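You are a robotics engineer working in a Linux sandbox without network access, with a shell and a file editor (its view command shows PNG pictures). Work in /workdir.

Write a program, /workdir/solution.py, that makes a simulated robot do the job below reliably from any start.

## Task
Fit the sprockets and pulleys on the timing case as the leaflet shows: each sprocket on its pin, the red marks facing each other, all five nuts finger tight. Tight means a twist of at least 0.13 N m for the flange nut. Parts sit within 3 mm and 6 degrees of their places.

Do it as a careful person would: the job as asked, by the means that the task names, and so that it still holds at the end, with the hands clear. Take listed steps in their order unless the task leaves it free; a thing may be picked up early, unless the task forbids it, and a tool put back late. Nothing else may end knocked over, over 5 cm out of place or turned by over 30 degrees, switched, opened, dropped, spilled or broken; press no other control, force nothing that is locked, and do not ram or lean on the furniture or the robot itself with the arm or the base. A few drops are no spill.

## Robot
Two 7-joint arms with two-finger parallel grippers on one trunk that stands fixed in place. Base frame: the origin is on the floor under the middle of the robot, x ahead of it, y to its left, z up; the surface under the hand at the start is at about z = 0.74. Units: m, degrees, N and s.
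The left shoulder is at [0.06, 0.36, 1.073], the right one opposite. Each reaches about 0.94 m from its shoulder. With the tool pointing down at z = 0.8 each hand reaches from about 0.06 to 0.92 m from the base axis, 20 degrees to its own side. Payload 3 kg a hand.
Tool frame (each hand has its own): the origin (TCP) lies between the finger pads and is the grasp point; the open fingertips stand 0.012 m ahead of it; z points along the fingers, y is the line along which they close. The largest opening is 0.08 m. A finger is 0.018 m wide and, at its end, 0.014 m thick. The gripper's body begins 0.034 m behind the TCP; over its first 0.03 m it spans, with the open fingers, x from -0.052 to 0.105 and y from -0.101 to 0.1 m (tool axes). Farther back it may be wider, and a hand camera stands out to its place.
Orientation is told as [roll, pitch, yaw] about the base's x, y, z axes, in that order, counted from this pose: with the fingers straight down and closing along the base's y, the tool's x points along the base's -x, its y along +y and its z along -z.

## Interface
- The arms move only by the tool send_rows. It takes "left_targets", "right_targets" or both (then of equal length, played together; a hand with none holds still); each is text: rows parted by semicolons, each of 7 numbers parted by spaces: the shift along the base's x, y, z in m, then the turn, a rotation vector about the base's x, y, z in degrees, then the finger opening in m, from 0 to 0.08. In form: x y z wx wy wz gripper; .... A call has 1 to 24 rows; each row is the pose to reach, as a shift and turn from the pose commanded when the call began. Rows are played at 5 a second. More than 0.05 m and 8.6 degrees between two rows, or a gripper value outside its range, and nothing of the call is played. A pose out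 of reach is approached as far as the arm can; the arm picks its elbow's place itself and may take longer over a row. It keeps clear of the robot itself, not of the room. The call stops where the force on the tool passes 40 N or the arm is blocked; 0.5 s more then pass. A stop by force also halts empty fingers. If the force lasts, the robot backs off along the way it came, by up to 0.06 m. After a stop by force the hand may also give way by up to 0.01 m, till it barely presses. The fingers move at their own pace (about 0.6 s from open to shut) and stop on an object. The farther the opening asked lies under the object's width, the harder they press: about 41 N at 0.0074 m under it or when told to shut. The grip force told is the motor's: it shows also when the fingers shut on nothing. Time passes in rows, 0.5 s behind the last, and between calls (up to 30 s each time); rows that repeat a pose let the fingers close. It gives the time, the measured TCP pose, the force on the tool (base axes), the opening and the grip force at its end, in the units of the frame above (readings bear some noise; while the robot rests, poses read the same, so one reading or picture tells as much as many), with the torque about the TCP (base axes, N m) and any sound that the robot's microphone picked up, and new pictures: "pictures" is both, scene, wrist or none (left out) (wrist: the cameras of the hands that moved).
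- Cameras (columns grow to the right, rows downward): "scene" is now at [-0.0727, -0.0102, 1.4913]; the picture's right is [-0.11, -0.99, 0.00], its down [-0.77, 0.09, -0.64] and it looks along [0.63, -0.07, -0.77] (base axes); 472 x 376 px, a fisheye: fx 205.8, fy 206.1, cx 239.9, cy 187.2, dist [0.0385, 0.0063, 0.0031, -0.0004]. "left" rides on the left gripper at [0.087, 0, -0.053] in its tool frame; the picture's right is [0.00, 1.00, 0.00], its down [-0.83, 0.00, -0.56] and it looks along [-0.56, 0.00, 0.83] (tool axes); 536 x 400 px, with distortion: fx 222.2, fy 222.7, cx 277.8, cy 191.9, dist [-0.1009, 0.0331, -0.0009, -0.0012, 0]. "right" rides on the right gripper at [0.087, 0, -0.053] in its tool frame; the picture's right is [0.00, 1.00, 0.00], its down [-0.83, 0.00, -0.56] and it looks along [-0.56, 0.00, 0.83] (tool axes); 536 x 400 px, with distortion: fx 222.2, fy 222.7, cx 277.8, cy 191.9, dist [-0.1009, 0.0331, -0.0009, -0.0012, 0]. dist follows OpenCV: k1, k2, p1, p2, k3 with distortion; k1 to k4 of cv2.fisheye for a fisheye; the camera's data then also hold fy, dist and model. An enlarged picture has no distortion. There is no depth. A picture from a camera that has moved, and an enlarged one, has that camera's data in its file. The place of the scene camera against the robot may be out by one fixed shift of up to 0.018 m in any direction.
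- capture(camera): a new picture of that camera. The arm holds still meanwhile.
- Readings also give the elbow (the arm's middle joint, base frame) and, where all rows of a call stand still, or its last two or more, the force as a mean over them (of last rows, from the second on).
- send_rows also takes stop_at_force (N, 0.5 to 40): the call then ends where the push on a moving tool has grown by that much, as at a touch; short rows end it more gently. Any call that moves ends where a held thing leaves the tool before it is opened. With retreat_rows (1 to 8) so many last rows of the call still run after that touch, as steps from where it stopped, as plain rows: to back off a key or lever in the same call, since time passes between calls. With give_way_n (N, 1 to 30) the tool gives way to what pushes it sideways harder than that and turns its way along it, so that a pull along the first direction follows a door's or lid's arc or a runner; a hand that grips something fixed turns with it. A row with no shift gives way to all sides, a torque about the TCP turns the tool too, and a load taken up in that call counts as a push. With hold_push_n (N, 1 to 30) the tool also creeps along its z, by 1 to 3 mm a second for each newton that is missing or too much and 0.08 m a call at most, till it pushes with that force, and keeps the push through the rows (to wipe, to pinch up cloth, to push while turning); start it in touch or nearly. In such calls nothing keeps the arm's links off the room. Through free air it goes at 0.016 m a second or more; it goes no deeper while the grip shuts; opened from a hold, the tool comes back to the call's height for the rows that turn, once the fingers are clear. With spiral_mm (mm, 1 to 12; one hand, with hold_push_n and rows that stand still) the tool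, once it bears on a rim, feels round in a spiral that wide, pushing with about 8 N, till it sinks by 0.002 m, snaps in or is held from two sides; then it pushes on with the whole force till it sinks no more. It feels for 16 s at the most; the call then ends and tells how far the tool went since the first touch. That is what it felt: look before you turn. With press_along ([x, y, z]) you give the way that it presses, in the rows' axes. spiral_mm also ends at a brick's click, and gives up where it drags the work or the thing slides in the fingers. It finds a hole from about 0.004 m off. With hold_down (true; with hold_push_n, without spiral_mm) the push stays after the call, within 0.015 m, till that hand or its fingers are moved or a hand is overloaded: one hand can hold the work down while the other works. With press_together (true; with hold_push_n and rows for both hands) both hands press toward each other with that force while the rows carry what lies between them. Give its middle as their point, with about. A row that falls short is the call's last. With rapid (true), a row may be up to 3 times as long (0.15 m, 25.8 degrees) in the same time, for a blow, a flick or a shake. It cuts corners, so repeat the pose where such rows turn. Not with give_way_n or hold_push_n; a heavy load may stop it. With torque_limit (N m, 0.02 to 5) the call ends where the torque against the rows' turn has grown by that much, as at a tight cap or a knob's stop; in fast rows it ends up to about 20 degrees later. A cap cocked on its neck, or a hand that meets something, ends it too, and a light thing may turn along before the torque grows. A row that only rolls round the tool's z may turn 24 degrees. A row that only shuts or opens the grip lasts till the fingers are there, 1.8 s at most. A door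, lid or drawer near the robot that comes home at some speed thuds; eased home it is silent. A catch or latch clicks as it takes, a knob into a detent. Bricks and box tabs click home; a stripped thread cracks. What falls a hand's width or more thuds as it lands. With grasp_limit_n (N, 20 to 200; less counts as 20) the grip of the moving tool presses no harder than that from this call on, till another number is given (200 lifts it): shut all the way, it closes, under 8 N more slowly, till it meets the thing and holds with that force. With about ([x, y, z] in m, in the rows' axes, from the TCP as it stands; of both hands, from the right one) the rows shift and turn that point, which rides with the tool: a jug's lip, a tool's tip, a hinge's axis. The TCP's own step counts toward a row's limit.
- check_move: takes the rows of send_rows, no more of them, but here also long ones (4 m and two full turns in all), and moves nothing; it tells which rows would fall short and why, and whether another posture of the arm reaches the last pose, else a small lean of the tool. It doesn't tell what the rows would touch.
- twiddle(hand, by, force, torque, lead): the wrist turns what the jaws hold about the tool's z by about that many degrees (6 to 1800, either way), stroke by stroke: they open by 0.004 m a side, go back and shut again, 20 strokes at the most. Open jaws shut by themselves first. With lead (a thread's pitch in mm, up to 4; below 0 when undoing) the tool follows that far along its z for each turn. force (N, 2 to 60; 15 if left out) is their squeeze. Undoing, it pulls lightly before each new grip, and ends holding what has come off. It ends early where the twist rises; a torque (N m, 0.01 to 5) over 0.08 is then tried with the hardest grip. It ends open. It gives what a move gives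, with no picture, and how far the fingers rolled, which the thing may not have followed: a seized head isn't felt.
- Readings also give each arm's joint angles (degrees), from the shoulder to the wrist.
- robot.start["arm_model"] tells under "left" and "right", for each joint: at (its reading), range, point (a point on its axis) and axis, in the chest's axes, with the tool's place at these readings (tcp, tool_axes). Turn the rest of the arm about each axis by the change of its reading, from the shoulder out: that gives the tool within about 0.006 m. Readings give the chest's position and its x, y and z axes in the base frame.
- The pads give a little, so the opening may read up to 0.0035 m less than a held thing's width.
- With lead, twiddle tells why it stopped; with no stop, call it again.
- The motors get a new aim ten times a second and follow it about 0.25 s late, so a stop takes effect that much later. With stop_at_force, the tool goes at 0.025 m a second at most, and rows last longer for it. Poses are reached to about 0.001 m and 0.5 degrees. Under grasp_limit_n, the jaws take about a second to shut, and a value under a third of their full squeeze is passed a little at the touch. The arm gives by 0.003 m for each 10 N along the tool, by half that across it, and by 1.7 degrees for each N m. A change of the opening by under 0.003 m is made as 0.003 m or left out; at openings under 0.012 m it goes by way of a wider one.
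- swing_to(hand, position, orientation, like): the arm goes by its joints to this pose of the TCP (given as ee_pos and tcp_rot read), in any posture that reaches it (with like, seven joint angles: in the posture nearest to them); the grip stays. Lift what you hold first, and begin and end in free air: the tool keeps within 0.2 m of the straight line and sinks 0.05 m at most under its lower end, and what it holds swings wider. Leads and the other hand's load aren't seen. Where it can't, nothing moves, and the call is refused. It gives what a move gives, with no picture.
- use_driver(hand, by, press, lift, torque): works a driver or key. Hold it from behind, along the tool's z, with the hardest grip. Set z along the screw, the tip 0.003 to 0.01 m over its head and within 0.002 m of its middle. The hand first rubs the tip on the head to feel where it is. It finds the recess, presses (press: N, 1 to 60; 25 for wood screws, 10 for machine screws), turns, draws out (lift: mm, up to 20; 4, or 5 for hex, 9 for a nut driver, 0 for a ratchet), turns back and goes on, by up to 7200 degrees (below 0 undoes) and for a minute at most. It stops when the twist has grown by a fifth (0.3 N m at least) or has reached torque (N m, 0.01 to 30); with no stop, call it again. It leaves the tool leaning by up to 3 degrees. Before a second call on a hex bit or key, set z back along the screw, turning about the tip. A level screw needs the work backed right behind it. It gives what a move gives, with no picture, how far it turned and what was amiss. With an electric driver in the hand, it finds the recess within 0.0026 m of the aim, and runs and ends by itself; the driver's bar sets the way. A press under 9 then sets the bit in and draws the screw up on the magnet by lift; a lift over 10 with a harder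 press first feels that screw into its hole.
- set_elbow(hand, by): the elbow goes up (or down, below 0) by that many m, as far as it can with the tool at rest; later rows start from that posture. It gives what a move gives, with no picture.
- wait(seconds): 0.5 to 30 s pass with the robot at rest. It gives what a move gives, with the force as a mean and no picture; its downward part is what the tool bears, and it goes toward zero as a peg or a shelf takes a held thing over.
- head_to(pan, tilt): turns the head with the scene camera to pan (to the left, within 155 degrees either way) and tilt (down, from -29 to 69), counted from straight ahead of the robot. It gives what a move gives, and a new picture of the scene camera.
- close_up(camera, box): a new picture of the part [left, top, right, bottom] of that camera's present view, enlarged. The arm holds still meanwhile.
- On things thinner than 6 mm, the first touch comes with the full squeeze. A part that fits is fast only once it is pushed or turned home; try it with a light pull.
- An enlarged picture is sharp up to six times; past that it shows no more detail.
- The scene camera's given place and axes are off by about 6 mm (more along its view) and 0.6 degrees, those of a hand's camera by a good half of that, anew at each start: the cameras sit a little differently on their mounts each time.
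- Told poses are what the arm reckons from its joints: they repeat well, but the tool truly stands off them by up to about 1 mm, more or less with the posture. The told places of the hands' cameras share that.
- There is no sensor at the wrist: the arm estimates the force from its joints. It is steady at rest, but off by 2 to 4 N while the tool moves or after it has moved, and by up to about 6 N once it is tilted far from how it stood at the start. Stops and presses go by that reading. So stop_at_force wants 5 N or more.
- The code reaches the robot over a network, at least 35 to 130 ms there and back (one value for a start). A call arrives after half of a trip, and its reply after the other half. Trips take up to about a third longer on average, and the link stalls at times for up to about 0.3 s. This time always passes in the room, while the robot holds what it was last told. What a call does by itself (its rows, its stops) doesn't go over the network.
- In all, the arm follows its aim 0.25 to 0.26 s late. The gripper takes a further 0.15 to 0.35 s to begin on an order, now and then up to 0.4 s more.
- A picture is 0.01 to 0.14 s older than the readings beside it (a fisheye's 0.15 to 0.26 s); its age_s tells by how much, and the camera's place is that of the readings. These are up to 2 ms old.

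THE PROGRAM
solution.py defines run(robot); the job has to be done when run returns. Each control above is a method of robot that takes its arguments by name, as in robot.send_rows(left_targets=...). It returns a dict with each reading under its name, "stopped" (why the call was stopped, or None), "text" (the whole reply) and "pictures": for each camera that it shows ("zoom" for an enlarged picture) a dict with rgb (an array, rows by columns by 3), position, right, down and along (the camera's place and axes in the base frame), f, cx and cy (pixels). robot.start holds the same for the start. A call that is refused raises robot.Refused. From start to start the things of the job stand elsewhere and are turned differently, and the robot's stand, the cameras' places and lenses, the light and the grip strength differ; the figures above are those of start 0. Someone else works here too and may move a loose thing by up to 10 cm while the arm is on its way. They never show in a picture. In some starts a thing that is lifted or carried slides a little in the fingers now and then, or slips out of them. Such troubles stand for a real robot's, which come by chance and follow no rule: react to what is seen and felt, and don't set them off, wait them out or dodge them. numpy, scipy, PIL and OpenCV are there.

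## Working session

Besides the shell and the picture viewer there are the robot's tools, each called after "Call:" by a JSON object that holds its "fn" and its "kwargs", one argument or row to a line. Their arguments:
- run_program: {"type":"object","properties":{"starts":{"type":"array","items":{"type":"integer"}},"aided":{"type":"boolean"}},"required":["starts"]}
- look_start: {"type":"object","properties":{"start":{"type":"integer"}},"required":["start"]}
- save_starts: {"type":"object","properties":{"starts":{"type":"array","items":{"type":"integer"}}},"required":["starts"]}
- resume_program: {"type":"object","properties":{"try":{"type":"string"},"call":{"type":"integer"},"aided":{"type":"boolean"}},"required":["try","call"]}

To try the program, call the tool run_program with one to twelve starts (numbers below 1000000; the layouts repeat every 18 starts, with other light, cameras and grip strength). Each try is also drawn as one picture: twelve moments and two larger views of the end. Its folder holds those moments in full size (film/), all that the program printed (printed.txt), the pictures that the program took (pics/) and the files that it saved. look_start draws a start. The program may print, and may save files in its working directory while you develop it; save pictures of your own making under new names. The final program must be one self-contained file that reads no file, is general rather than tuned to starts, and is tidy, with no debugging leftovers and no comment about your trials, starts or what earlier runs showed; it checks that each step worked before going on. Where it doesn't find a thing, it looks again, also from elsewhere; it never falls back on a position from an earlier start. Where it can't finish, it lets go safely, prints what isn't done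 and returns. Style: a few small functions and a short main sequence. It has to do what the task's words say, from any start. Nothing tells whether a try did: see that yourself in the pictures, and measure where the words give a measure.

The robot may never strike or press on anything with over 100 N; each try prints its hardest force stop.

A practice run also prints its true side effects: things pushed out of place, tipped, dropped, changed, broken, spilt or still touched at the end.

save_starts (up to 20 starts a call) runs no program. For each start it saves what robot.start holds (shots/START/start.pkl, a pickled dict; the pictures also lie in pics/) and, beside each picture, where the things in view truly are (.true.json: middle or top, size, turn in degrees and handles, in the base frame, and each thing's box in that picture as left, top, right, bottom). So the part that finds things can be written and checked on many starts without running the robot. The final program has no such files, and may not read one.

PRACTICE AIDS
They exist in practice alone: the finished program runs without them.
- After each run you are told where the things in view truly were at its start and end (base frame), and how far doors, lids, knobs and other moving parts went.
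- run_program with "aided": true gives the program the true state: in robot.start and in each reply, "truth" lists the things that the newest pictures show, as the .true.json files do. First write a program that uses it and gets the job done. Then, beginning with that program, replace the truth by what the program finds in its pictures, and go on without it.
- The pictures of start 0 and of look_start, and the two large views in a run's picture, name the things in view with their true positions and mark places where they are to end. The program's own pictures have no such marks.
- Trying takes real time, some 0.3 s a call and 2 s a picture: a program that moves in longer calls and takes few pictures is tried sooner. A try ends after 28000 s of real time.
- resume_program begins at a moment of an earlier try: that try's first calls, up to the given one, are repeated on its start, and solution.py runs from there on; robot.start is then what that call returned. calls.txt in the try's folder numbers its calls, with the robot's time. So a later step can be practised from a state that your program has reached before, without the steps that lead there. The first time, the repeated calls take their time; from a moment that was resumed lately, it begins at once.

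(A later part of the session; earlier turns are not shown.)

```bash
cd /workdir; sed -n 1,430p dev/main.py
```

```text
"""Fit the pins, sprockets, washers, guide, pulleys and nuts on the timing case.

Lengths are in mm and angles in degrees. A pose is [x, y, z, yaw, tilt]: a part's pose is that of
the middle of its underside, a hand's that of its TCP (tilt 0: fingers straight down).
"""
from collections import namedtuple
from contextlib import suppress
from functools import cached_property
from itertools import product
from operator import itemgetter

import cv2
import numpy as np
from scipy.optimize import least_squares
from scipy.spatial.transform import Rotation

# ------------------------------------------------------------------ the parts and their places

# A turned body: profile is [(radius, height), ...]; a hollow one is cut out of those before it.
Solid = namedtuple('Solid', 'profile x y hollow hexagon drawn', defaults=(0, 0, False, False, True))
# The fingers close on this width when the hand is turned against the part by turn, or whole periods more.
# Where there is room, they come down opened by spare more than that.
Side = namedtuple('Side', 'width turn period spare', defaults=(0, 10, 9))
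# sides, tips: where to grip, and how high the fingertips stand over the underside; the usual ones first.
# key: the solid that shows how the part is turned. look: its rings seen from above, at the height level.
# lie: the pose of its solids against the spot that it stands on.
Kind = namedtuple('Kind', 'name radius height sides tips solids key level look lie', defaults=[(0, 0, 0, 0, 0)])
Seat = namedtuple('Seat', 'kind where pose entry')
Part = namedtuple('Part', 'kind pose')


def bore(radius, height, chamfer, x=0):
    wide = radius + chamfer
    return Solid([(radius, 0), (radius, height - chamfer), (wide, height)], x, hollow=True)


def disc(radius, bottom, top, chamfer):
    return Solid([(radius, bottom), (radius, top - chamfer), (radius - chamfer, top)])


def pulley(name, colour):
    solids = [disc(28, 1.5, 24.5, 0.6), Solid([(19, 23.3), (19, 24.5)], hollow=True), disc(12, 0, 26, 0.5),
              bore(7.2, 26, 1)]
    look = [(colour, 13, 18, .6), ('round', 11.4, 12.6, .2), ('round', 18.4, 19.6, .2), (colour, 22, 27, -.6)]
    return Kind(name, 28, 26, [Side(56)], (12,), solids, None, 24, look)


PIN = Kind('drive pin', 4, 24, [Side(8)], (13.5, 9), [Solid([(4, 1.5), (4, 22.5), (3, 24)])], None, 9,
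           [('speck', 0, 5, 1.3), ('wood', 5, 12, -1.5)])
CAM = Kind('cam sprocket', 52, 30, [Side(46, spare=6)], (15.5,),
           [Solid([(50, 0), (50, 21.5)], drawn=False), Solid([(45.3, 13), (45.3, 21.5)], hollow=True),
            disc(23, 13, 30, 0.6), bore(7.2, 30, 0.5), bore(4.35, 30, 0, x=16)], -1, 21.5,
           [('round', 44.7, 45.9, .5), ('edge', 48, 52, .35), ('grey', 0, 45, .2), ('edge', 56, 60, -.3)])
WASHER = Kind('sprocket washer', 18, 5, [Side(36)], (-1,), [disc(18, 0.5, 5, 0.6), bore(5.4, 5, 0.8)], None, 19,
              [('round', 17, 18.5, .6), ('round', 5, 6.5, .25), ('grey', 8, 16, .2), ('edge', 9, 15, -.4),
               ('light', 8, 16, -.2)])
CRANK = Kind('crank sprocket', 26, 26, [Side(52)], (12,),
             [Solid([(24.5, 0), (24.5, 26)], drawn=False), bore(7.2, 26, 0.5), bore(3.3, 26, 0, x=15.5)], -1, 26,
             [('round', 6.6, 7.8, .3), ('edge', 23, 26, .45), ('grey', 9, 22, .2), ('edge', 10, 20, -.3),
              ('light', 0, 6, -.15), ('light', 10, 20, .15)])
GUIDE = Kind('belt guide', 28, 4, [Side(56)], (-1,), [disc(28, 0.5, 4, 0.6), bore(5.4, 4, 0.9)], None, 18,
             [('gold', 8, 26, .6), ('round', 27, 28.5, .4)])
TENSIONER = pulley('tensioner pulley', 'blue')
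IDLER = pulley('idler pulley', 'orange')
NUT = Kind('flange nut', 11, 13, [Side(17, 30, 60), Side(17, 0, 2.5)], (4.5, 7.5),
           [Solid([(11, 0), (11, 2.4)]), Solid([(8, 2.4), (8, 12.6)], hexagon=True), bore(5.2, 12.6, 0.6)], 1, 9,
           [('gold', 6, 10, 1), ('gold', 15, 19, -1)])
KINDS, DISCS = (CAM, IDLER, TENSIONER, GUIDE, WASHER, CRANK, NUT, PIN), (WASHER, GUIDE)

LYING_PIN = PIN._replace(radius=12, height=8, sides=[Side(8, 0, 180), Side(24, 90, 180)], tips=(0.8,),
                         solids=[Solid([(3, 0), (4, 1.5), (4, 22.5), (3, 24)])], lie=(-12, 0, 4, 0, 90))
LYING_NUT = NUT._replace(radius=12, height=22, sides=[Side(21, 0, 180)], tips=(2.5,), key=None,
                         lie=(-1, 0, 11.2, 0, 106))
UPTURNED_NUT = NUT._replace(sides=[Side(22)], tips=(3,), lie=(0, 0, 12.6, 0, 180))
FALLEN = (LYING_PIN, LYING_NUT, UPTURNED_NUT)

# The case's frame: on the table between the two cam studs, with y pointing away from the crank.
PLATE, RIM, HUB, DISH, REST = 16, 20, 28, 41, 14
Stud = namedtuple('Stud', 'name x y hub shank tip rim')
FAR, NEAR, CRANK_STUD, TENSIONER_STUD, IDLER_STUD = STUDS = (
    Stud('far cam', 57, 0, 24, 55, 73, 60), Stud('near cam', -57, 0, 24, 55, 73, 60),
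    Stud('crank', 0, -225, 22, 51, 68, 42), Stud('tensioner', -66, -117, 14, 51, 64, 38),
    Stud('idler', 66, -130, 14, 51, 64, 38))
BOLTS = ((0, 74), (0, -282), (126, -81), (-128, -81))
CASE = [solid._replace(x=s.x, y=s.y) for s in STUDS for solid in (
    disc(s.hub, PLATE, HUB, 0.6),
    Solid([(7, HUB), (7, s.shank), (4.9, s.shank + 3), (4.9, s.tip - 1.8), (4, s.tip)]))]
CASE += [Solid([(4.15, PLATE), (4.15, HUB - 0.6), (4.75, HUB)], x, hollow=True) for x in (41, -41)]


def on_stud(kind, stud, height, yaw=0):
    return Seat(kind, stud.name, (stud.x, stud.y, height, yaw, 0), stud.tip)


SEATS = (Seat(PIN, FAR.name, (41, 0, PLATE, 0, 0), HUB), Seat(PIN, NEAR.name, (-41, 0, PLATE, 180, 0), HUB),
         on_stud(CAM, FAR, HUB, 180), on_stud(CAM, NEAR, HUB, 0),
         on_stud(WASHER, FAR, 58), on_stud(WASHER, NEAR, 58),
         on_stud(CRANK, CRANK_STUD, HUB, -90), on_stud(GUIDE, CRANK_STUD, 54),
         on_stud(TENSIONER, TENSIONER_STUD, HUB), on_stud(IDLER, IDLER_STUD, HUB),
         on_stud(NUT, FAR, 63), on_stud(NUT, NEAR, 63), on_stud(NUT, CRANK_STUD, 58),
         on_stud(NUT, TENSIONER_STUD, 54), on_stud(NUT, IDLER_STUD, 54))

TABLE = 740                  # rough height of the table; the cameras measure it
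TRAVEL, OVERVIEW = 865, 1090  # heights of the TCP that clear the studs, and everything
TALL, LEAFLET_LEAN = 275, 0.26
PITCH, TWIST = 1.5, 0.25     # the nuts' thread, and the torque in N m that they get


class Trouble(Exception):
    """A step did not go as planned."""


class OutOfReach(Trouble):
    """An arm fell short of a pose."""


# ------------------------------------------------------------------ geometry

FINGERS_DOWN, NOTHING = np.diag([-1., 1, -1, 1]), np.zeros((0, 3))


def rigid(rotation, position):
    matrix = np.eye(4)
    matrix[:3, :3], matrix[:3, 3] = rotation, position
    return matrix


def frame(pose):
    return rigid(Rotation.from_euler('ZY', pose[3:5], degrees=True).as_matrix(), pose[:3])


def tool_frame(pose):
    return frame(pose) @ FINGERS_DOWN


def apply(matrix, points):
    return np.asarray(points, float) @ matrix[:3, :3].T + matrix[:3, 3]


def motion(start, goal):
    """The shift and the rotation vector that take one frame to another."""
    turn = Rotation.from_matrix(goal[:3, :3] @ start[:3, :3].T)
    return np.r_[goal[:3, 3] - start[:3, 3], turn.as_rotvec(degrees=True)]


def chain(pose, local):
    """The pose that is given as local in the level frame of pose."""
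    return np.r_[apply(frame([*pose[:4], 0]), local[:3]), pose[3] + local[3], local[4]]


def at_height(pose, z):
    return np.r_[pose[:2], z, pose[3:]]


def wrap(angle):
    return (angle + 180) % 360 - 180


def steps(start, goal, stride):
    """Poses along the straight way from start to goal, at most stride and 7.5 degrees apart."""
    way = goal - start
    count = int(max(np.linalg.norm(way[:3]) / stride, np.hypot(*way[3:]) / 7.5)) + 1
    return [*np.linspace(start, goal, count + 1)[1:]]


def circle(x, y, radius, z, spacing=3):
    a = np.linspace(0, 2 * np.pi, max(8, int(6.3 * radius / spacing)), endpoint=False)
    return np.c_[x + radius * np.cos(a), y + radius * np.sin(a), np.full(len(a), z)]


def border(corners, spacing):
    """Points along a closed polygon."""
    return np.vstack([np.linspace(a, b, int(np.linalg.norm(b - a) / spacing) + 1, endpoint=False)
                      for a, b in zip(corners, np.roll(corners, -1, 0))])


def level(points, z):
    return np.c_[points, np.full(len(points), z)]


def hull(points):
    return cv2.convexHull(np.float32(points[:, :2]))[:, 0]


def depth_in(polygon, point):
    return cv2.pointPolygonTest(polygon, (float(point[0]), float(point[1])), True)


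def spread(points, count):
    """The first few of the points that lie well apart from each other."""
    chosen = []
    for point in points:
        if len(chosen) < count and all(np.hypot(*(point - other)[:2]) > 80 for other in chosen):
            chosen.append(point)
    return chosen


def swell(solid, angle):
    """How much farther than its profile a solid reaches in that direction."""
    return 1 / np.cos((angle + np.pi / 6) % (np.pi / 3) - np.pi / 6) if solid.hexagon else np.ones_like(angle)


def inside(solids, points):
    within = np.zeros(points.shape[:-1], bool)
    for s in solids:
        radii, heights = np.transpose(s.profile)
        x, y, z, skin = points[..., 0] - s.x, points[..., 1] - s.y, points[..., 2], -0.1 if s.hollow else 0.1
        here = np.hypot(x, y) < np.interp(z, heights, radii) * swell(s, np.arctan2(y, x)) - 2 * skin
        here &= (z > heights[0] + skin) & (z < heights[-1] - skin)
        within = within & ~here if s.hollow else within | here
    return within


def outline(solids, eye):
    """Points and tangents along those edges of the solids that can be seen from eye."""
    lines = []
    for s in (s for s in solids if s.drawn):
        for radius, z in s.profile:
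            a = np.linspace(0, 2 * np.pi, 6 * max(4, int(radius / 2)) + 1)
            r = radius * swell(s, a)
            lines.append(np.c_[s.x + r * np.cos(a), s.y + r * np.sin(a), np.full(len(a), z)])
        for (r0, z0), (r1, z1) in zip(s.profile, s.profile[1:]):
            if r0 == r1 and not s.hollow and not s.hexagon:
                bearing, away = np.arctan2(eye[1] - s.y, eye[0] - s.x), np.hypot(eye[1] - s.y, eye[0] - s.x)
                for a in bearing + np.arccos(min(1, r0 / away)) * np.array([-1, 1]):
                    x, y = s.x + r0 * np.cos(a), s.y + r0 * np.sin(a)
                    lines.append(np.linspace((x, y, z0), (x, y, z1), int(z1 - z0) + 1))
    points = np.vstack([(line[1:] + line[:-1]) / 2 for line in lines])
    tangents = np.vstack([np.diff(line, axis=0) for line in lines])
    rays = (eye - points) / np.linalg.norm(eye - points, axis=1, keepdims=True)
    seen = ~inside(solids, points[:, None] + rays[:, None] * np.geomspace(0.3, 60, 30)[:, None]).any(1)
    return points[seen], tangents[seen]


# ------------------------------------------------------------------ pictures

CELL = 1.25                  # side of a pixel in the maps of the table
MAP_X, MAP_Y = np.arange(240, 1010, CELL), np.arange(-740, 700, CELL)


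def ramp(value, zero, one):
    return np.clip((value - zero) / (one - zero), 0, 1).astype(np.float32)


def gradient(image, blur):
    image = cv2.GaussianBlur(16 * np.sqrt(image + 4), (0, 0), blur)
    return (cv2.Sobel(image, -1, 1, 0) + 1j * cv2.Sobel(image, -1, 0, 1)) / 8


def edge_field(slope):
    """Complex: the size (0 to 1) tells how clear an edge is, the angle is twice that of its normal."""
    energy = (slope * slope).mean(2)
    return (energy / (np.abs(energy) + 6)).astype(np.complex64)


def tint(image):
    """Redness, blueness and brightness, as logarithms."""
    red, green, blue = cv2.split(np.log(cv2.GaussianBlur(image, (0, 0), 0.8) + 6))
    return np.dstack([red - green, blue - green, green])


def ring_mean(layer, inner, outer):
    """The mean over a ring about each cell of a map; of an edge field, how well it runs along the ring."""
    n = int(outer / CELL) + 1
    y, x = np.mgrid[-n:n + 1, -n:n + 1] * CELL
    ring = ramp(np.hypot(x, y) - inner, -.6, .6) * ramp(outer - np.hypot(x, y), -.6, .6)
    ring, twice = ring / ring.sum(), 2 * np.arctan2(y, x)
    if np.iscomplexobj(layer):
        return cv2.filter2D(layer.real, -1, ring * np.cos(twice)) + cv2.filter2D(layer.imag, -1, ring * np.sin(twice))
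    return cv2.filter2D(layer, -1, ring)


def specks(light):
    """How much darker each cell is than the darkest 40 mm line through it."""
    lines = []
    for angle in np.radians(range(0, 180, 12)):
        x, y = np.round(16 * np.array([np.cos(angle), np.sin(angle)])).astype(int).tolist()
        stroke = cv2.line(np.zeros((33, 33), np.uint8), (16 - x, 16 - y), (16 + x, 16 + y), 1)
        lines.append(cv2.morphologyEx(light, cv2.MORPH_CLOSE, stroke))
    return np.min(lines, 0) - light


def map_points(cells):
    """Base x and y of map cells that are given as (column, row)."""
    return np.reshape(cells, (-1, 2))[:, ::-1] * CELL + (MAP_X[0], MAP_Y[0])


def map_cells(points):
    return np.int32(np.round((points[..., :2] - (MAP_X[0], MAP_Y[0])) / CELL))[..., ::-1]


def peaks(score, floor):
    rows, columns = np.nonzero((score >= cv2.dilate(score, np.ones((15, 15), np.uint8))) & (score > floor))
    return sorted(zip(score[rows, columns], map(tuple, map_points(np.c_[columns, rows]))), reverse=True)


def told_camera(picture):
    axes = np.transpose([picture[axis] for axis in ('right', 'down', 'along')])
    return rigid(axes, 1000 * np.array(picture['position']))


class View:
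    """An enlarged picture from a hand's camera, with the tool's place when it was taken."""

    def __init__(self, hand, picture):
        self.hand = hand
        self.image = np.asarray(picture['rgb'], np.float32)
        self.lens = np.array([[picture['f'], 0, picture['cx']], [0, picture['f'], picture['cy']], [0, 0, 1]])
        self.tool = told_camera(picture) @ np.linalg.inv(hand.told_mount)

    @property
    def camera(self):
        return self.tool @ self.hand.mount

    @cached_property
    def slope(self):
        return gradient(self.image, 1)

    @cached_property
    def edges(self):
        field = edge_field(self.slope)
        return cv2.GaussianBlur(field.real, (0, 0), 1.2) + 1j * cv2.GaussianBlur(field.imag, (0, 0), 1.2)

    def pixels(self, model, points):
        """Where points show, for a model whose frame is given in the camera's."""
        rays = apply(model, points) @ self.lens.T
        return rays[:, :2] / np.maximum(rays[:, 2:], 1)

    def trace(self, solids, model):
        """A model's edge points within the picture, their pixels and their normals there."""
        points, tangents = outline(solids, np.linalg.inv(model)[:3, 3])
        at = self.pixels(model, points)
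        along = self.pixels(model, points + 0.01 * tangents) - at
        normals = along[:, ::-1] * (-1, 1) / (np.linalg.norm(along, axis=1, keepdims=True) + 1e-12)
        shown = np.all((at > 3) & (at < np.subtract(self.image.shape[1::-1], 4)), axis=1)
        return points[shown], at[shown], normals[shown]

    def agreement(self, at, normals):
        """How well edges at these pixels (the last axis but one) match the picture's."""
        at = np.clip(np.round(at).astype(int), 0, np.subtract(self.image.shape[1::-1], 1))
        return (self.edges[at[..., 1], at[..., 0]] * (normals[:, 0] - 1j * normals[:, 1]) ** 2).real.sum(-1)

    def match(self, solids, model, window, search):
        """Pair a model's edge points with the picture's edges, after a search that many mm across and up."""
        points, at, normals = self.trace(solids, model)
        if len(points) < 10:
            return points, at, normals, np.zeros(len(points))
        if search.any():
            spans = np.int32(search * self.lens[0, 0] / np.linalg.norm(apply(model, points.mean(0))) / 2)
            shifts = 2 * np.array(list(product(*(range(-span, span + 1) for span in spans))))
            telling = normals ** 2 @ (search > 0) > 0.25
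            at = at + shifts[self.agreement(at[telling] + shifts[:, None], normals[telling]).argmax()]
        steps = np.arange(-window, window + 0.01, 0.25)
        across = np.float32(at[:, None] + normals[:, None] * steps[:, None])
        x, y = (cv2.remap(part.astype(np.float32), across[..., 0], across[..., 1], cv2.INTER_CUBIC)
                for part in (self.slope.real, self.slope.imag))
        nx, ny = normals.T[..., None, None]
        step = np.linalg.norm(x * nx + y * ny, axis=2) - np.linalg.norm(x * ny - y * nx, axis=2)
        crest = np.zeros_like(step)
        crest[:, 1:-1] = np.maximum(step[:, 1:-1], 0) * (step[:, 1:-1] >= np.maximum(step[:, 2:], step[:, :-2]))
        best = (np.sqrt(crest) * np.exp(-(steps / window) ** 2)).argmax(1)
        strength = crest[np.arange(len(best)), best]
        return points, at + normals * steps[best, None], normals, (strength > 2.5) * np.sqrt(strength / (strength + 8))

    def from_above(self, z=TABLE):
        """The picture as a map of the plane at height z, and which cells of it are seen."""
        model = np.linalg.inv(self.camera) @ np.c_[[0, CELL, 0, 0], [CELL, 0, 0, 0], [MAP_X[0], MAP_Y[0], z, 1]]
        image, seen = (cv2.warpPerspective(layer, self.lens @ model[:3], (len(MAP_Y), len(MAP_X)),
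                                           flags=cv2.INTER_LINEAR | cv2.WARP_INVERSE_MAP, borderMode=edge)
                       for layer, edge in ((self.image, cv2.BORDER_REPLICATE),
                                           (np.ones_like(self.image[..., 0]), cv2.BORDER_CONSTANT)))
        return image, seen > 0.99


class Chart:
    """A view laid flat on the table, as maps of edges and of colours; these are counted from the table's."""

    def __init__(self, view):
        image, self.seen = view.from_above()
        self.eye = view.camera[:3, 3]
        red, blue, light = cv2.split(tint(image) - view.hand.table_tint)
        field = edge_field(gradient(image, 0.7))
        layers = dict(
            seen=np.float32(1), round=field, edge=np.abs(field), light=light, pale=light + 3 * red, speck=specks(light),
            gold=ramp(blue, -.3, -.5) * ramp(red, .6, .5), blue=ramp(blue, .18, .35), orange=ramp(red, .38, .55),
            wood=ramp(red, .18, .25), table=ramp(red, .14, .08) * ramp(abs(blue), .16, .1) * ramp(light, -1.1, -.8),
            grey=ramp(red, .02, .08) * ramp(red, .3, .22) * ramp(blue, -.03, .02) * ramp(blue, .25, .18))
        self.layers = {name: layer * self.seen for name, layer in layers.items()}

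    def scale(self, z):
        """How much a plane at height z is enlarged about the spot under the camera."""
        return (self.eye[2] - TABLE) / (self.eye[2] - z)

    def ring(self, name, inner, outer, z):
        return ring_mean(self.layers[name], inner * self.scale(z), outer * self.scale(z))

    def likeness(self, kind, z):
        return sum(weight * self.ring(name, inner, outer, z) for name, inner, outer, weight in kind.look)

    def lifted(self, xy, z):
        """The point at height z that shows at xy."""
        return self.eye + (np.r_[xy, TABLE] - self.eye) / self.scale(z)


def align(views, solids, place, guess, doubt, search=(0, 0)):
    """Adjust guess until the solids' edges lie on those in the views.

    place(values, view) gives the model's frame in the camera's; doubt tells how far off each value
    may be (0: not at all). Returns the values and the share of the edges that were found.
    """
    guess, doubt = np.array(guess, float), np.array(doubt, float)
    values, free = guess.copy(), doubt > 0

    def misfit(trial):
        values[free] = trial
        gaps = np.concatenate([((view.pixels(place(values, view), points) - found) * normals).sum(1) * weight
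                               for view, (points, found, normals, weight) in zip(views, pairs)])
        bounded = window / 3 * np.arctan(3 * gaps / window)
        return np.r_[bounded * np.sqrt(60 * len(views) / (len(gaps) + 1)), (values - guess)[free] / doubt[free]]

    for window, shift in ((6, 1), (5, 0.3), (3, 0), (2, 0), (1.5, 0)):
        pairs = [view.match(solids, place(values, view), window, shift * np.array(search)) for view in views]
        values[free] = least_squares(misfit, values[free], max_nfev=15).x
    found = np.concatenate([weight for *_, weight in pairs]) > 0
    return values, found.sum() / max(len(found), 20)


def recognise(views, guess, doubt, search):
    """Align a part that is near guess, whichever way its key is turned. Returns the share, and the part.
```

```bash
cd /workdir; sed -n 430,860p dev/main.py
```

```text
    The yaw of a leaning part is the way it leans, so its key is left out.
    """
    kind, pose = guess
    key = None if kind.key is None else kind.solids[kind.key]
    plain = [s for s in kind.solids if s is not key]

    def place(values, view):
        return np.linalg.inv(view.camera) @ frame(values) @ frame(kind.lie)

    if key is None or pose[4]:
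        pose, share = align(views, plain, place, pose, doubt, search)
    else:
        pose, _ = align(views, plain, place, pose, np.multiply(doubt, (1, 1, 1, 0, 1)), search)
        pose = max((pose + (0, 0, 0, turn, 0) for turn in range(0, 60 if key.hexagon else 360, 3)),
                   key=lambda p: sum(view.agreement(*view.trace([key], place(p, view))[1:]) for view in views))
        pose, share = align(views, kind.solids, place, pose, doubt)
    return share, Part(kind, pose)


def best_fit(views, guesses, doubt, search):
    """The best of the guesses once aligned, and its share. A middling one is tried again from close by."""
    share, part = max((recognise(views, guess, doubt, search) for guess in guesses), key=itemgetter(0))
    for nudge in np.random.default_rng(0).normal(0, 0.25, (16, 5)) * doubt:
        if 0.3 < share < 0.6:
            retry = recognise(views, part._replace(pose=part.pose + nudge), doubt, (0, 0))
            share, part = max((share, part), retry, key=itemgetter(0))
    return share, part


def leanings(parts):
    """The ways in which these parts may be propped up at one edge."""
    return [Part(kind, pose + (0, 0, kind.radius * abs(np.sin(np.radians(lean))), turn, lean))
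            for kind, pose in parts for lean in (-36, -22, -10, 10, 22, 36)
            for turn in ((0,) if kind in (LYING_PIN, LYING_NUT) else range(0, 180, 45))]


def in_hand(grasp, view):
    return np.linalg.inv(grasp_frame(grasp) @ view.hand.mount)


# A grasp is the hand's pose against a part: [ahead, aside, up] in the hand's heading, then its turn and tilt.

def holding(pose, grasp):
    """The pose of a hand that has this grasp of a part at pose; it leans with the part as far as it can."""
    position = apply(frame(pose) @ frame([0, 0, 0, grasp[3], 0]), grasp[:3])
    return np.r_[position, pose[3] + grasp[3], grasp[4] + pose[4] * np.cos(np.radians(grasp[3]))]


def grasp_frame(grasp):
    return tool_frame(holding(np.zeros(5), grasp))


def finger_grasp(tips, tilt, offset, aside=0):
    """The grasp with the lowest corner of the fingers tips over the underside, and well on the part's axis."""
    sin, cos = np.sin(np.radians(tilt)), np.cos(np.radians(tilt))
    inset = min(9, 1 + 2 * cos / (abs(sin) + 1e-9))
    ahead = 12 * sin - np.sign(tilt) * (9 * cos - inset) + offset
    return np.array([ahead, aside, tips + 12 * cos + 9 * abs(sin), 0, tilt])


# ------------------------------------------------------------------ the hands

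UPPER_ARM, FOREARM, WRIST_OFFSET, WRIST = 327, 393, 88, 207
ELBOW_UP = [-32, -39, 0, 152, 0, 67, -32]  # the joint angles of a parked arm


def hand_boxes(opening):
    """The hand as boxes in the tool's frame, for y > 0: least and greatest x, y and z. Fingers first."""
    y = opening / 2
    return np.array([(-9, 9, y, y + 14.5, -5, 12), (-9.5, 9.5, y + 2, y + 21, -13, -5),
                     (-10.5, 10.5, y + 6, y + 27, -34, -13), (-26, 26, 0, 103, -130, -34),
                     (-52, -26, 0, 19, -82, -44), (78, 98, 0, 20, -66, -48), (26, 112, 0, 20, -95, -64),
                     (-75, 50, 0, 75, -280, -112)], float)


def clearance(pose, opening, obstacles):
    """The least distance, up to 20 mm, from a hand at pose to the obstacles' points."""
    near = obstacles[np.hypot(*(obstacles[:, :2] - pose[:2]).T) < 140 + 4 * abs(pose[4])]
    points, boxes = apply(np.linalg.inv(tool_frame(pose)), near)[:, None], hand_boxes(opening)
    points[..., 1] = abs(points[..., 1])
    gaps = np.maximum(np.maximum(boxes[:, ::2] - points, points - boxes[:, 1::2]), 0)
    return np.sqrt((gaps ** 2).sum(2).min(initial=400))


def lowest_point(pose):
    """The height of the lowest corner of the hand, leaving out the fingers."""
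    corners = [(x, 0, box[5]) for box in hand_boxes(0)[3:] for x in box[:2]]
    return apply(tool_frame(pose), corners)[:, 2].min()


class Hand:
    """One arm with its gripper and camera."""

    def __init__(self, robot, side):
        self.robot, self.side = robot, side
        model, self.picture = robot.start['arm_model'][side], robot.start['pictures'][side]
        self.shoulder = 1000 * np.add(robot.start['chest position'], model['point'][0])
        self.wrist_sense = np.sign(model['axis'][6][2])
        self.wrist_range = np.sort(self.wrist_sense * np.array(model['range'][6]))
        self.read(robot.start)
        self.aim, self.jaws = self.tool, 80
        self.mount = self.told_mount = np.linalg.inv(self.tool) @ told_camera(self.picture)
        self.table_tint = self.case = self.load = None

    def read(self, reply):
        position, angles = 1000 * np.array(reply[self.side + '_ee_pos']), reply[self.side + '_tcp_rot']
        self.tool = rigid(Rotation.from_euler('xyz', angles, degrees=True).as_matrix(), position) @ FINGERS_DOWN
        self.joints = reply[self.side + '_joint angles']
        wound = self.bearing(position) + self.wrist_sense * self.joints[6]
        self.pose = np.r_[position, wound + wrap(angles[2] - wound), angles[1]]
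        self.opening, self.force = 1000 * reply[self.side + '_opening'], np.linalg.norm(reply[self.side + '_force'])
        return reply['stopped']

    def fingertips(self):
        return apply(self.tool, [(0, sign * (self.opening / 2 + 7), 12) for sign in (-1, 1)])

    def bearing(self, position):
        return np.degrees(np.arctan2(position[1] - self.shoulder[1], position[0] - self.shoulder[0]))

    def slack(self, pose):
        """How far inside the arm's reach a pose is; below 0 where the arm or the wrist can't take it."""
        tool = tool_frame(pose)
        inward = apply(np.linalg.inv(tool), self.shoulder)[:2]
        arm = apply(tool, np.r_[WRIST_OFFSET * inward / np.linalg.norm(inward), -WRIST]) - self.shoulder
        span, out = np.linalg.norm(arm), np.hypot(*arm[:2])
        cosine = (FOREARM ** 2 + span ** 2 - UPPER_ARM ** 2) / (2 * FOREARM * span)
        forearm = np.arctan2(-arm[2], out) + np.arccos(min(cosine, 1))
        bend = np.degrees(np.arctan2(-tool[2, 2], tool[:2, 2] @ arm[:2] / out) - forearm)
        least, most = self.wrist_range + self.bearing(pose)
        return UPPER_ARM + FOREARM - 3 - span if bend > -13 and least + 20 < pose[3] < most - 20 else -1

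    def play(self, poses, **options):
        """Send the hand through these poses. Returns why it stopped early, if it did."""
        frames = [tool_frame(pose) for pose in poses]
        rows = [motion(self.aim, f) / (1000, 1000, 1000, 1, 1, 1) for f in frames]
        rows[:1] = np.linspace(0, rows[0], int(np.linalg.norm(rows[0][3:]) / 8.5) + 2)[1:]
        text = '; '.join(' '.join(f'{value:.5f}' for value in (*row, self.jaws / 1000)) for row in rows)
        stopped = self.read(self.robot.send_rows(**{self.side + '_targets': text}, **options))
        arrived = np.all(np.linalg.norm(motion(self.tool, frames[-1]).reshape(2, 3), axis=1) < (3, 1.5))
        self.aim = frames[-1] if arrived and not stopped and 'hold_push_n' not in options else self.tool
        return stopped

    def move(self, goal, stride=40, rest=0, **options):
        """Go straight to goal and rest there for some rows. Returns why it stopped early, if it did."""
        poses = steps(self.pose, goal, stride) + [goal] * rest
        for first in range(0, len(poses), 20):
            stopped = self.play(poses[first:first + 20], **options)
            if stopped:
                return stopped
        return None

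    def go(self, goal, **options):
        """A move through free air, which has to arrive."""
        for _ in range(3):
            stopped = self.move(goal, **options)
            if stopped or self.force > 14:
                raise Trouble(f'the {self.side} hand was stopped: {stopped or "it bears on something"}')
            if np.linalg.norm(self.pose[:3] - goal[:3]) < 3:
                return
        raise OutOfReach(f'the {self.side} hand does not reach')

    def settle(self, goal):
        """Go to goal, and trim away what the hand stays off it."""
        for _ in range(3):
            self.go(goal, rest=3)
            error = self.pose - goal
            self.aim = rigid(self.aim[:3, :3], (self.aim[:3, 3] + self.pose[:3]) / 2)
            if abs(error[3:]).max() > 0.6:
                self.aim[:3, :3] = self.tool[:3, :3]
            elif np.hypot(*error[:2]) < 0.5:
                break

    def swing(self, goal):
        """Go to goal by the joints, into a posture with the elbow straight up."""
        self.read(self.robot.swing_to(hand=self.side, position=list(goal[:3] / 1000), orientation=[0, goal[4], goal[3]],
                                      like=ELBOW_UP))
        self.aim = self.tool

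    def set_jaws(self, opening):
        self.jaws, row = opening, f'0 0 0 0 0 0 {opening / 1000:.4f}'
        return self.read(self.robot.send_rows(**{self.side + '_targets': f'{row}; {row}'}))

    def twiddle(self):
        """Turn a nut on by two turns, or until it is tight."""
        self.read(self.robot.twiddle(hand=self.side, by=720, force=45, torque=TWIST, lead=PITCH))
        self.aim, self.jaws = self.tool, self.opening

    def look(self, point=None, radius=0):
        """A picture of what lies within radius of point; without one, of all that the fingers leave free."""
        box = np.array([114, 0, 442, 245])
        if point is not None:
            x, y, z = apply(np.linalg.inv(self.tool @ self.mount), point)
            scale = self.picture['f'] / max(z, 30)
            shrink = 1 + self.picture['dist'][0] * min((x * x + y * y) / z ** 2, 1)
            size = np.array(self.picture['rgb'].shape[1::-1])
            half = np.minimum(np.array([1.34, 1]) * max(radius * scale, 40), size / 2)
            middle = (self.picture['cx'], self.picture['cy']) + np.array([x, y]) * scale * shrink
            middle = np.clip(middle, half, size - half)
            box = np.r_[middle - half, middle + half]
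        reply = self.robot.close_up(camera=self.side, box=[int(edge) for edge in box])
        return View(self, reply['pictures']['zoom'])


# ------------------------------------------------------------------ what stands on the table

def find_case(views):
    """The case's rough pose, from the rings of its five hubs."""
    fields = [edge_field(gradient(image, 0.7)) * seen for image, seen in (v.from_above(TABLE + HUB) for v in views)]
    rings = {s.hub: np.max([ring_mean(field, s.hub - 1, s.hub + .3) for field in fields], 0) for s in STUDS}
    anchors = peaks(rings[FAR.hub], 0.1)[:12]
    rings = {hub: cv2.dilate(ring, np.ones((7, 7), np.uint8)) for hub, ring in rings.items()}

    def score(pose):
        cells = map_cells(apply(frame(pose), [(s.x, s.y, 0) for s in STUDS]))
        cells = np.clip(cells, 0, (len(MAP_Y) - 1, len(MAP_X) - 1))
        return np.mean([rings[s.hub][row, column] for s, (column, row) in zip(STUDS, cells)])

    poses = [chain([*xy, TABLE, yaw], (-FAR.x, -FAR.y, 0, 0, 0)) for _, xy in anchors for yaw in range(-180, 180)]
    best = max(poses, key=score, default=None)
    return best if best is not None and score(best) > 0.6 else None


def regions(mask, least_area):
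    """The convex outlines of a map's larger patches."""
    mask = cv2.morphologyEx(np.uint8(mask), cv2.MORPH_CLOSE, np.ones((5, 5), np.uint8))
    outlines = [hull(map_points(c)) for c in cv2.findContours(mask, cv2.RETR_EXTERNAL, cv2.CHAIN_APPROX_SIMPLE)[0]]
    return [polygon for polygon in outlines if cv2.contourArea(polygon) > least_area]


def footprint(polygon):
    """The rectangle that a thing covers whose straight front edge is that of the polygon."""
    points = level(border(polygon, 4), 0)
    turns = [frame([0, 0, 0, yaw, 0]) for yaw in np.arange(-20, 20, 0.25)]
    depths = [(points @ turn[:3, :3])[:, 0] for turn in turns]
    turn = turns[np.argmax([np.exp((depth.min() - depth) / 4).sum() for depth in depths])]
    depth, across, _ = (points @ turn[:3, :3]).T
    front, across = depth.min(), across[depth < depth.min() + 60]
    return hull(apply(turn, list(product((front, front + 200), (across.min(), across.max()), (0,)))))


def column_points(x, y, radius, top, inner):
    rings = [circle(x, y, r, top) for r in np.linspace(radius, inner, int((radius - inner) / 8) + 2)]
    return np.vstack(rings + [circle(x, y, radius, top - 8)])


RIM_POINTS = np.vstack([circle(s.x, s.y, s.rim, 0, spacing=8) for s in STUDS])


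class Bench:
    """What is known of the case, the loose parts and the other things on the table."""

    def __init__(self):
        self.case, self.fitted, self.loose = None, [], []
        self.misses, self.fumbles = [], NOTHING  # parts that were not where they seemed, and where fingers failed
        self.top, self.tall, self.wood, self.walls = None, [], NOTHING, NOTHING

    @property
    def rim(self):
        return hull(apply(frame(self.case), RIM_POINTS))

    def in_dish(self, point):
        """Whether point is over the dish of a fitted cam sprocket."""
        return any(24 < np.hypot(*(point[:2] - chain(self.case, seat.pose)[:2])) < 48
                   for seat in self.fitted if seat.kind is CAM)

    def floor(self, point):
        return self.case[2] + (DISH if self.in_dish(point) else PLATE * (depth_in(self.rim, point) > 0))

    def columns(self, without=None):
        """All round things, as (x, y, radius, top, inner radius)."""
        fixed = [(s.x, s.y, radius, top, 0) for s in STUDS for radius, top in ((s.hub, HUB), (7, s.shank), (5, s.tip))]
        fixed += [(x, y, radius, top, 0) for x, y in BOLTS for radius, top in ((13, 7), (9, 14))]
        fixed = np.array(fixed, float)
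        fixed[:, (0, 1, 3)] = apply(frame(self.case), fixed[:, (0, 1, 3)])
        columns = list(fixed)
        fitted = [Part(seat.kind, chain(self.case, seat.pose)) for seat in self.fitted]
        for kind, pose in fitted + [part for part in self.loose if part is not without]:
            tiers = ((52, 21.5, 45), (45, 13, 23), (23, 30, 0)) if kind is CAM else ((kind.radius, kind.height, 0),)
            columns += [(*pose[:2], radius, pose[2] + top, inner) for radius, top, inner in tiers]
        return columns

    def obstacles(self, without=None):
        """Points on everything that the hand must not touch, apart from the part without and its rest."""
        rim, wood = self.rim, self.wood
        if without is not None and without.kind in DISCS and without.pose[2] > self.case[2] + 4:
            wood = wood[np.hypot(*(wood[:, :2] - without.pose[:2]).T) > 65]
        plate = [(x, y, self.case[2] + PLATE) for x, y in product(*map(np.arange, rim.min(0), rim.max(0), (12, 12)))
                 if depth_in(rim, (x, y)) > 0]
        return np.vstack([self.walls, self.fumbles, wood, plate, level(border(rim, 3), self.case[2] + RIM)]
                         + [column_points(*column) for column in self.columns(without)])

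    def map_furniture(self, charts):
        """Find the table top, the pale leaflet, the orange can and the low wooden rests."""
        seen = np.any([chart.seen for chart in charts], 0)
        table, pale, orange, wood = (np.min([np.where(c.seen, c.layers[name], 9) for c in charts], 0) * seen
                                     for name in ('table', 'pale', 'orange', 'wood'))
        self.top = max(regions(cv2.erode(table, np.ones((5, 5))) > 0.5, 0), key=cv2.contourArea)
        pale *= cv2.fillConvexPoly(np.zeros_like(pale), map_cells(self.top), 1)
        cv2.fillConvexPoly(pale, map_cells(self.rim), 0)
        cv2.polylines(pale, [map_cells(self.rim)], True, 0, 40)
        leaflets = [footprint(polygon) for polygon in sorted(regions(pale > 0.3, 16000), key=cv2.contourArea)[-1:]]
        cans = [hull(np.vstack([polygon, polygon + (80, 0)])) for polygon in regions(orange > 0.5, 2500)]
        self.tall = leaflets + cans
        self.walls = np.vstack([NOTHING] + [
            level(border(polygon, 8) + (lean * height, 0), self.case[2] + height)
            for polygons, lean in ((leaflets, LEAFLET_LEAN), (cans, 0))
            for polygon, height in product(polygons, range(0, TALL + 1, 11))])
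        rests = [polygon for polygon in regions(wood > 0.5, 1500) if cv2.contourArea(polygon) < 16000]
        self.wood = np.vstack([NOTHING] + [level(border(polygon, 3), self.case[2] + 16) for polygon in rests])

    def sightings(self, chart, kind):
        """(score, point, eye) wherever a chart shows something like this kind of part."""
        z, reach = self.case[2] + kind.level, max(kind.radius + 3, 10)
        cv2.fillConvexPoly(chart.layers['table'], map_cells(self.rim), 1)
        score = chart.likeness(kind, z) * ramp(chart.ring('table', reach + 2, reach + 16, z), .05, .25)
        for value, xy in peaks(score * ramp(chart.ring('seen', 0, reach, z), .85, 1), 0.4):
            on_plate = depth_in(self.rim, chart.lifted(xy, z + PLATE)) > 0
            yield value, chart.lifted(xy, z + PLATE * on_plate), chart.eye
        for value, xy in peaks(chart.likeness(kind, z + DISH), 0.45) if kind in (WASHER, NUT) else ():
            if self.in_dish(chart.lifted(xy, z + DISH)):
                yield value + 0.1, chart.lifted(xy, z + DISH), chart.eye

    def doubt(self, kind, point, eye):
        """How much speaks against a sighting: it is off the table, on or behind a sizeable thing, or it misled."""
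        x, y, radius, top, _ = np.transpose(self.columns())
        start = 0.04 if point[2] > self.case[2] + DISH else -0.03
        sight = point + np.linspace(start, 0.25, 60)[:, None, None] * (eye - point)
        telling = (sight[..., 2] < top) & (radius > 0.75 * kind.radius)
        gap = (np.hypot(sight[..., 0] - x, sight[..., 1] - y) - radius)[telling].min(initial=99)
        screened = any(depth_in(polygon, spot) > -3 for polygon in self.tall for spot in (point, sight[-1, 0]))
        barred = gap < 1 or depth_in(self.top, point) < 8 or screened
        misses = sum(k is kind and np.hypot(*(pose[:2] - point[:2])) < 12 for k, pose in self.misses)
        return 9 if barred else 0.45 * ramp(gap, 12, 6) + 0.25 * misses

    def find_parts(self, charts):
        """Take the best sightings of each kind, as many as are still to be fitted; large parts first."""
        self.loose = []
        for kind in KINDS:
            wanted = sum(seat.kind is kind and seat not in self.fitted for seat in SEATS)
            sightings = [s for chart in charts for s in self.sightings(chart, kind)] if wanted else []
            for _ in range(wanted):
                rated = [(value - self.doubt(kind, point, eye), tuple(point)) for value, point, eye in sightings
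                         if all(np.hypot(*(point - p.pose[:3])[:2]) > 16 for p in self.loose)]
                value, point = max(rated, default=(0, None))
                if value > 0.35:
                    self.loose.append(Part(kind, np.r_[point[:2], self.heights(kind, np.array(point))[0], 0, 0]))

    def heights(self, kind, point):
        """The heights at which a loose part may lie there, the likelier first."""
        if self.in_dish(point):
            return self.case[2] + np.array([DISH, DISH + 7])
        depth = depth_in(self.rim, point)
        ups = [PLATE] * (depth > 0) + [REST] * (depth <= 0 and kind in DISCS) + [0] * (depth < 15)
        return self.case[2] + np.array(ups + [PLATE] * (-15 < depth <= 0))

    def postures(self, part):
        """The ways in which a part that was sighted there may stand or lie."""
        return [Part(kind, np.r_[part.pose[:2], z, yaw, 0])
                for kind in KINDS + FALLEN if kind.name == part.kind.name for z in self.heights(kind, part.pose)
                for yaw in range(0, 180 if kind is LYING_PIN else 360 if kind is LYING_NUT else 1, 30)]

    def free_spots(self):
        """A few clear places on the table; first those that both arms reach with ease."""
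        obstacles = self.obstacles()
        rated = [(min(np.hypot(*(obstacles[:, :2] - (x, y)).T).min(), depth_in(self.top, (x, y)), 110)
                  - 0.06 * abs(y) - 0.06 * abs(x - 480), x, y)
                 for x, y in product(range(390, 640, 20), range(-400, 401, 20))]
        return spread([np.array([x, y, self.case[2], 0, 0]) for _, x, y in sorted(rated, reverse=True)], 4)

    def ways_out(self, part):
        """Poses a little way from a part, first those with the most room. A lying pin goes along its axis."""
        obstacles = self.obstacles(part)
        obstacles = obstacles[obstacles[:, 2] > self.floor(part.pose) + 2]
        turns = range(0, 360, 180 if part.kind is LYING_PIN else 45)
        goals = [chain(part.pose, (25 * np.cos(a), 25 * np.sin(a), 0, 0, 0)) for a in np.radians(turns)]
        return sorted(goals, key=lambda goal: -np.hypot(*(obstacles - goal[:3]).T[:2]).min())[:3]

    def hidden(self, part, eye, obstacles):
        """How much of a part's height the obstacles hide from eye."""
        x, y, z = eye - part.pose[:3]
        toward = frame([*part.pose[:3], np.degrees(np.arctan2(y, x)), 0])
        along, aside, up = (apply(np.linalg.inv(toward), obstacles) - (part.kind.radius, 0, 0)).T
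        between = (along > 0) & (along < np.hypot(x, y)) & (abs(aside) < part.kind.radius + 3)
        return (up - along * z / np.hypot(x, y))[between].max(initial=0)

    def route(self, hand, goal):
        """Waypoints to goal that keep within the arm's reach, and go round the front of the tall things."""
        start, front = hand.pose, self.walls[:, 0].min(initial=750) - 150
        room = min(clearance(start, 80, self.walls), clearance(goal, 80, self.walls), 12) - 1

        def faults(stops):
            poses = [pose for a, b in zip([start] + stops, stops + [goal]) for pose in steps(a, b, 25)]
            return sum((hand.slack(pose) < 0) + 5 * (clearance(pose, 80, self.walls) < room) for pose in poses)

        routes = ([], [np.r_[start[:3], goal[3:]]], [np.r_[goal[:3], start[3:]]],
                  [np.r_[min(pose[0], front), pose[1:4], 0] for pose in (start, goal)])
        return min(routes, key=faults) if faults([]) else []

    def viewpoints(self, hand, part, yaw):
        """Poses, well apart, from which a hand's camera sees a part; near that yaw if it can be."""
        obstacles, height, rated = self.obstacles(part), TRAVEL - part.pose[2], []
        for turn, tilt in product(range(-180, 181, 30), (0, -20, -35)):
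            pose = chain(np.r_[part.pose[:3], yaw + turn], (height * np.tan(np.radians(tilt)), 0, height, 0, tilt))
            if hand.slack(pose) > 0 and clearance(pose, 80, self.walls) > 12:
                eye = (tool_frame(pose) @ hand.mount)[:3, 3]
                rated.append((self.hidden(part, eye, obstacles) + abs(turn) / 30 + abs(tilt) / 5, *eye[:2], *pose))
        return [row[2:] for row in spread(np.array(sorted(rated)).reshape(-1, 8)[:, 1:], 3)]


# ------------------------------------------------------------------ choosing a grasp

# take and put are the grasps at the start and at the end; the fingers open by spare beyond the side's width.
Grip = namedtuple('Grip', 'side spare take put')
# seat is None where the part only goes to a better place on the table.
Plan = namedtuple('Plan', 'hand part grip goal seat')
TURNS = np.arange(-540, 541, 2.5)
# Stances of the hand, as (tilt, offset, aside). Where it stands aside, one finger sweeps the part to the other.
OFFSETS = (0, 4, -4, 6.5, -6.5)
AWKWARD = [*product((0,), OFFSETS), *product((-12, -22, -30, 22, 35, 46), (0,))]
STRETCHED = [(-30, -4), (-36, -4)]
CRAMPED = list(product((-4, -32, -34), (4, -4), (0, 28, -28)))


def carrying_grips(kind, all_tips, stances):
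    """Grips that keep the part level. A disc is let fall the last bit, to keep the hand off the table."""
    grips = []
    for side, tips, stance in product(kind.sides, all_tips, stances):
        fall = (5 if stance[0] >= -30 else 10) * (kind in DISCS)
        take, put = finger_grasp(tips, *stance), finger_grasp(tips + fall, *stance[:2])
        grips += [Grip(side, spare, take, put) for spare in (side.spare, 4)]
```

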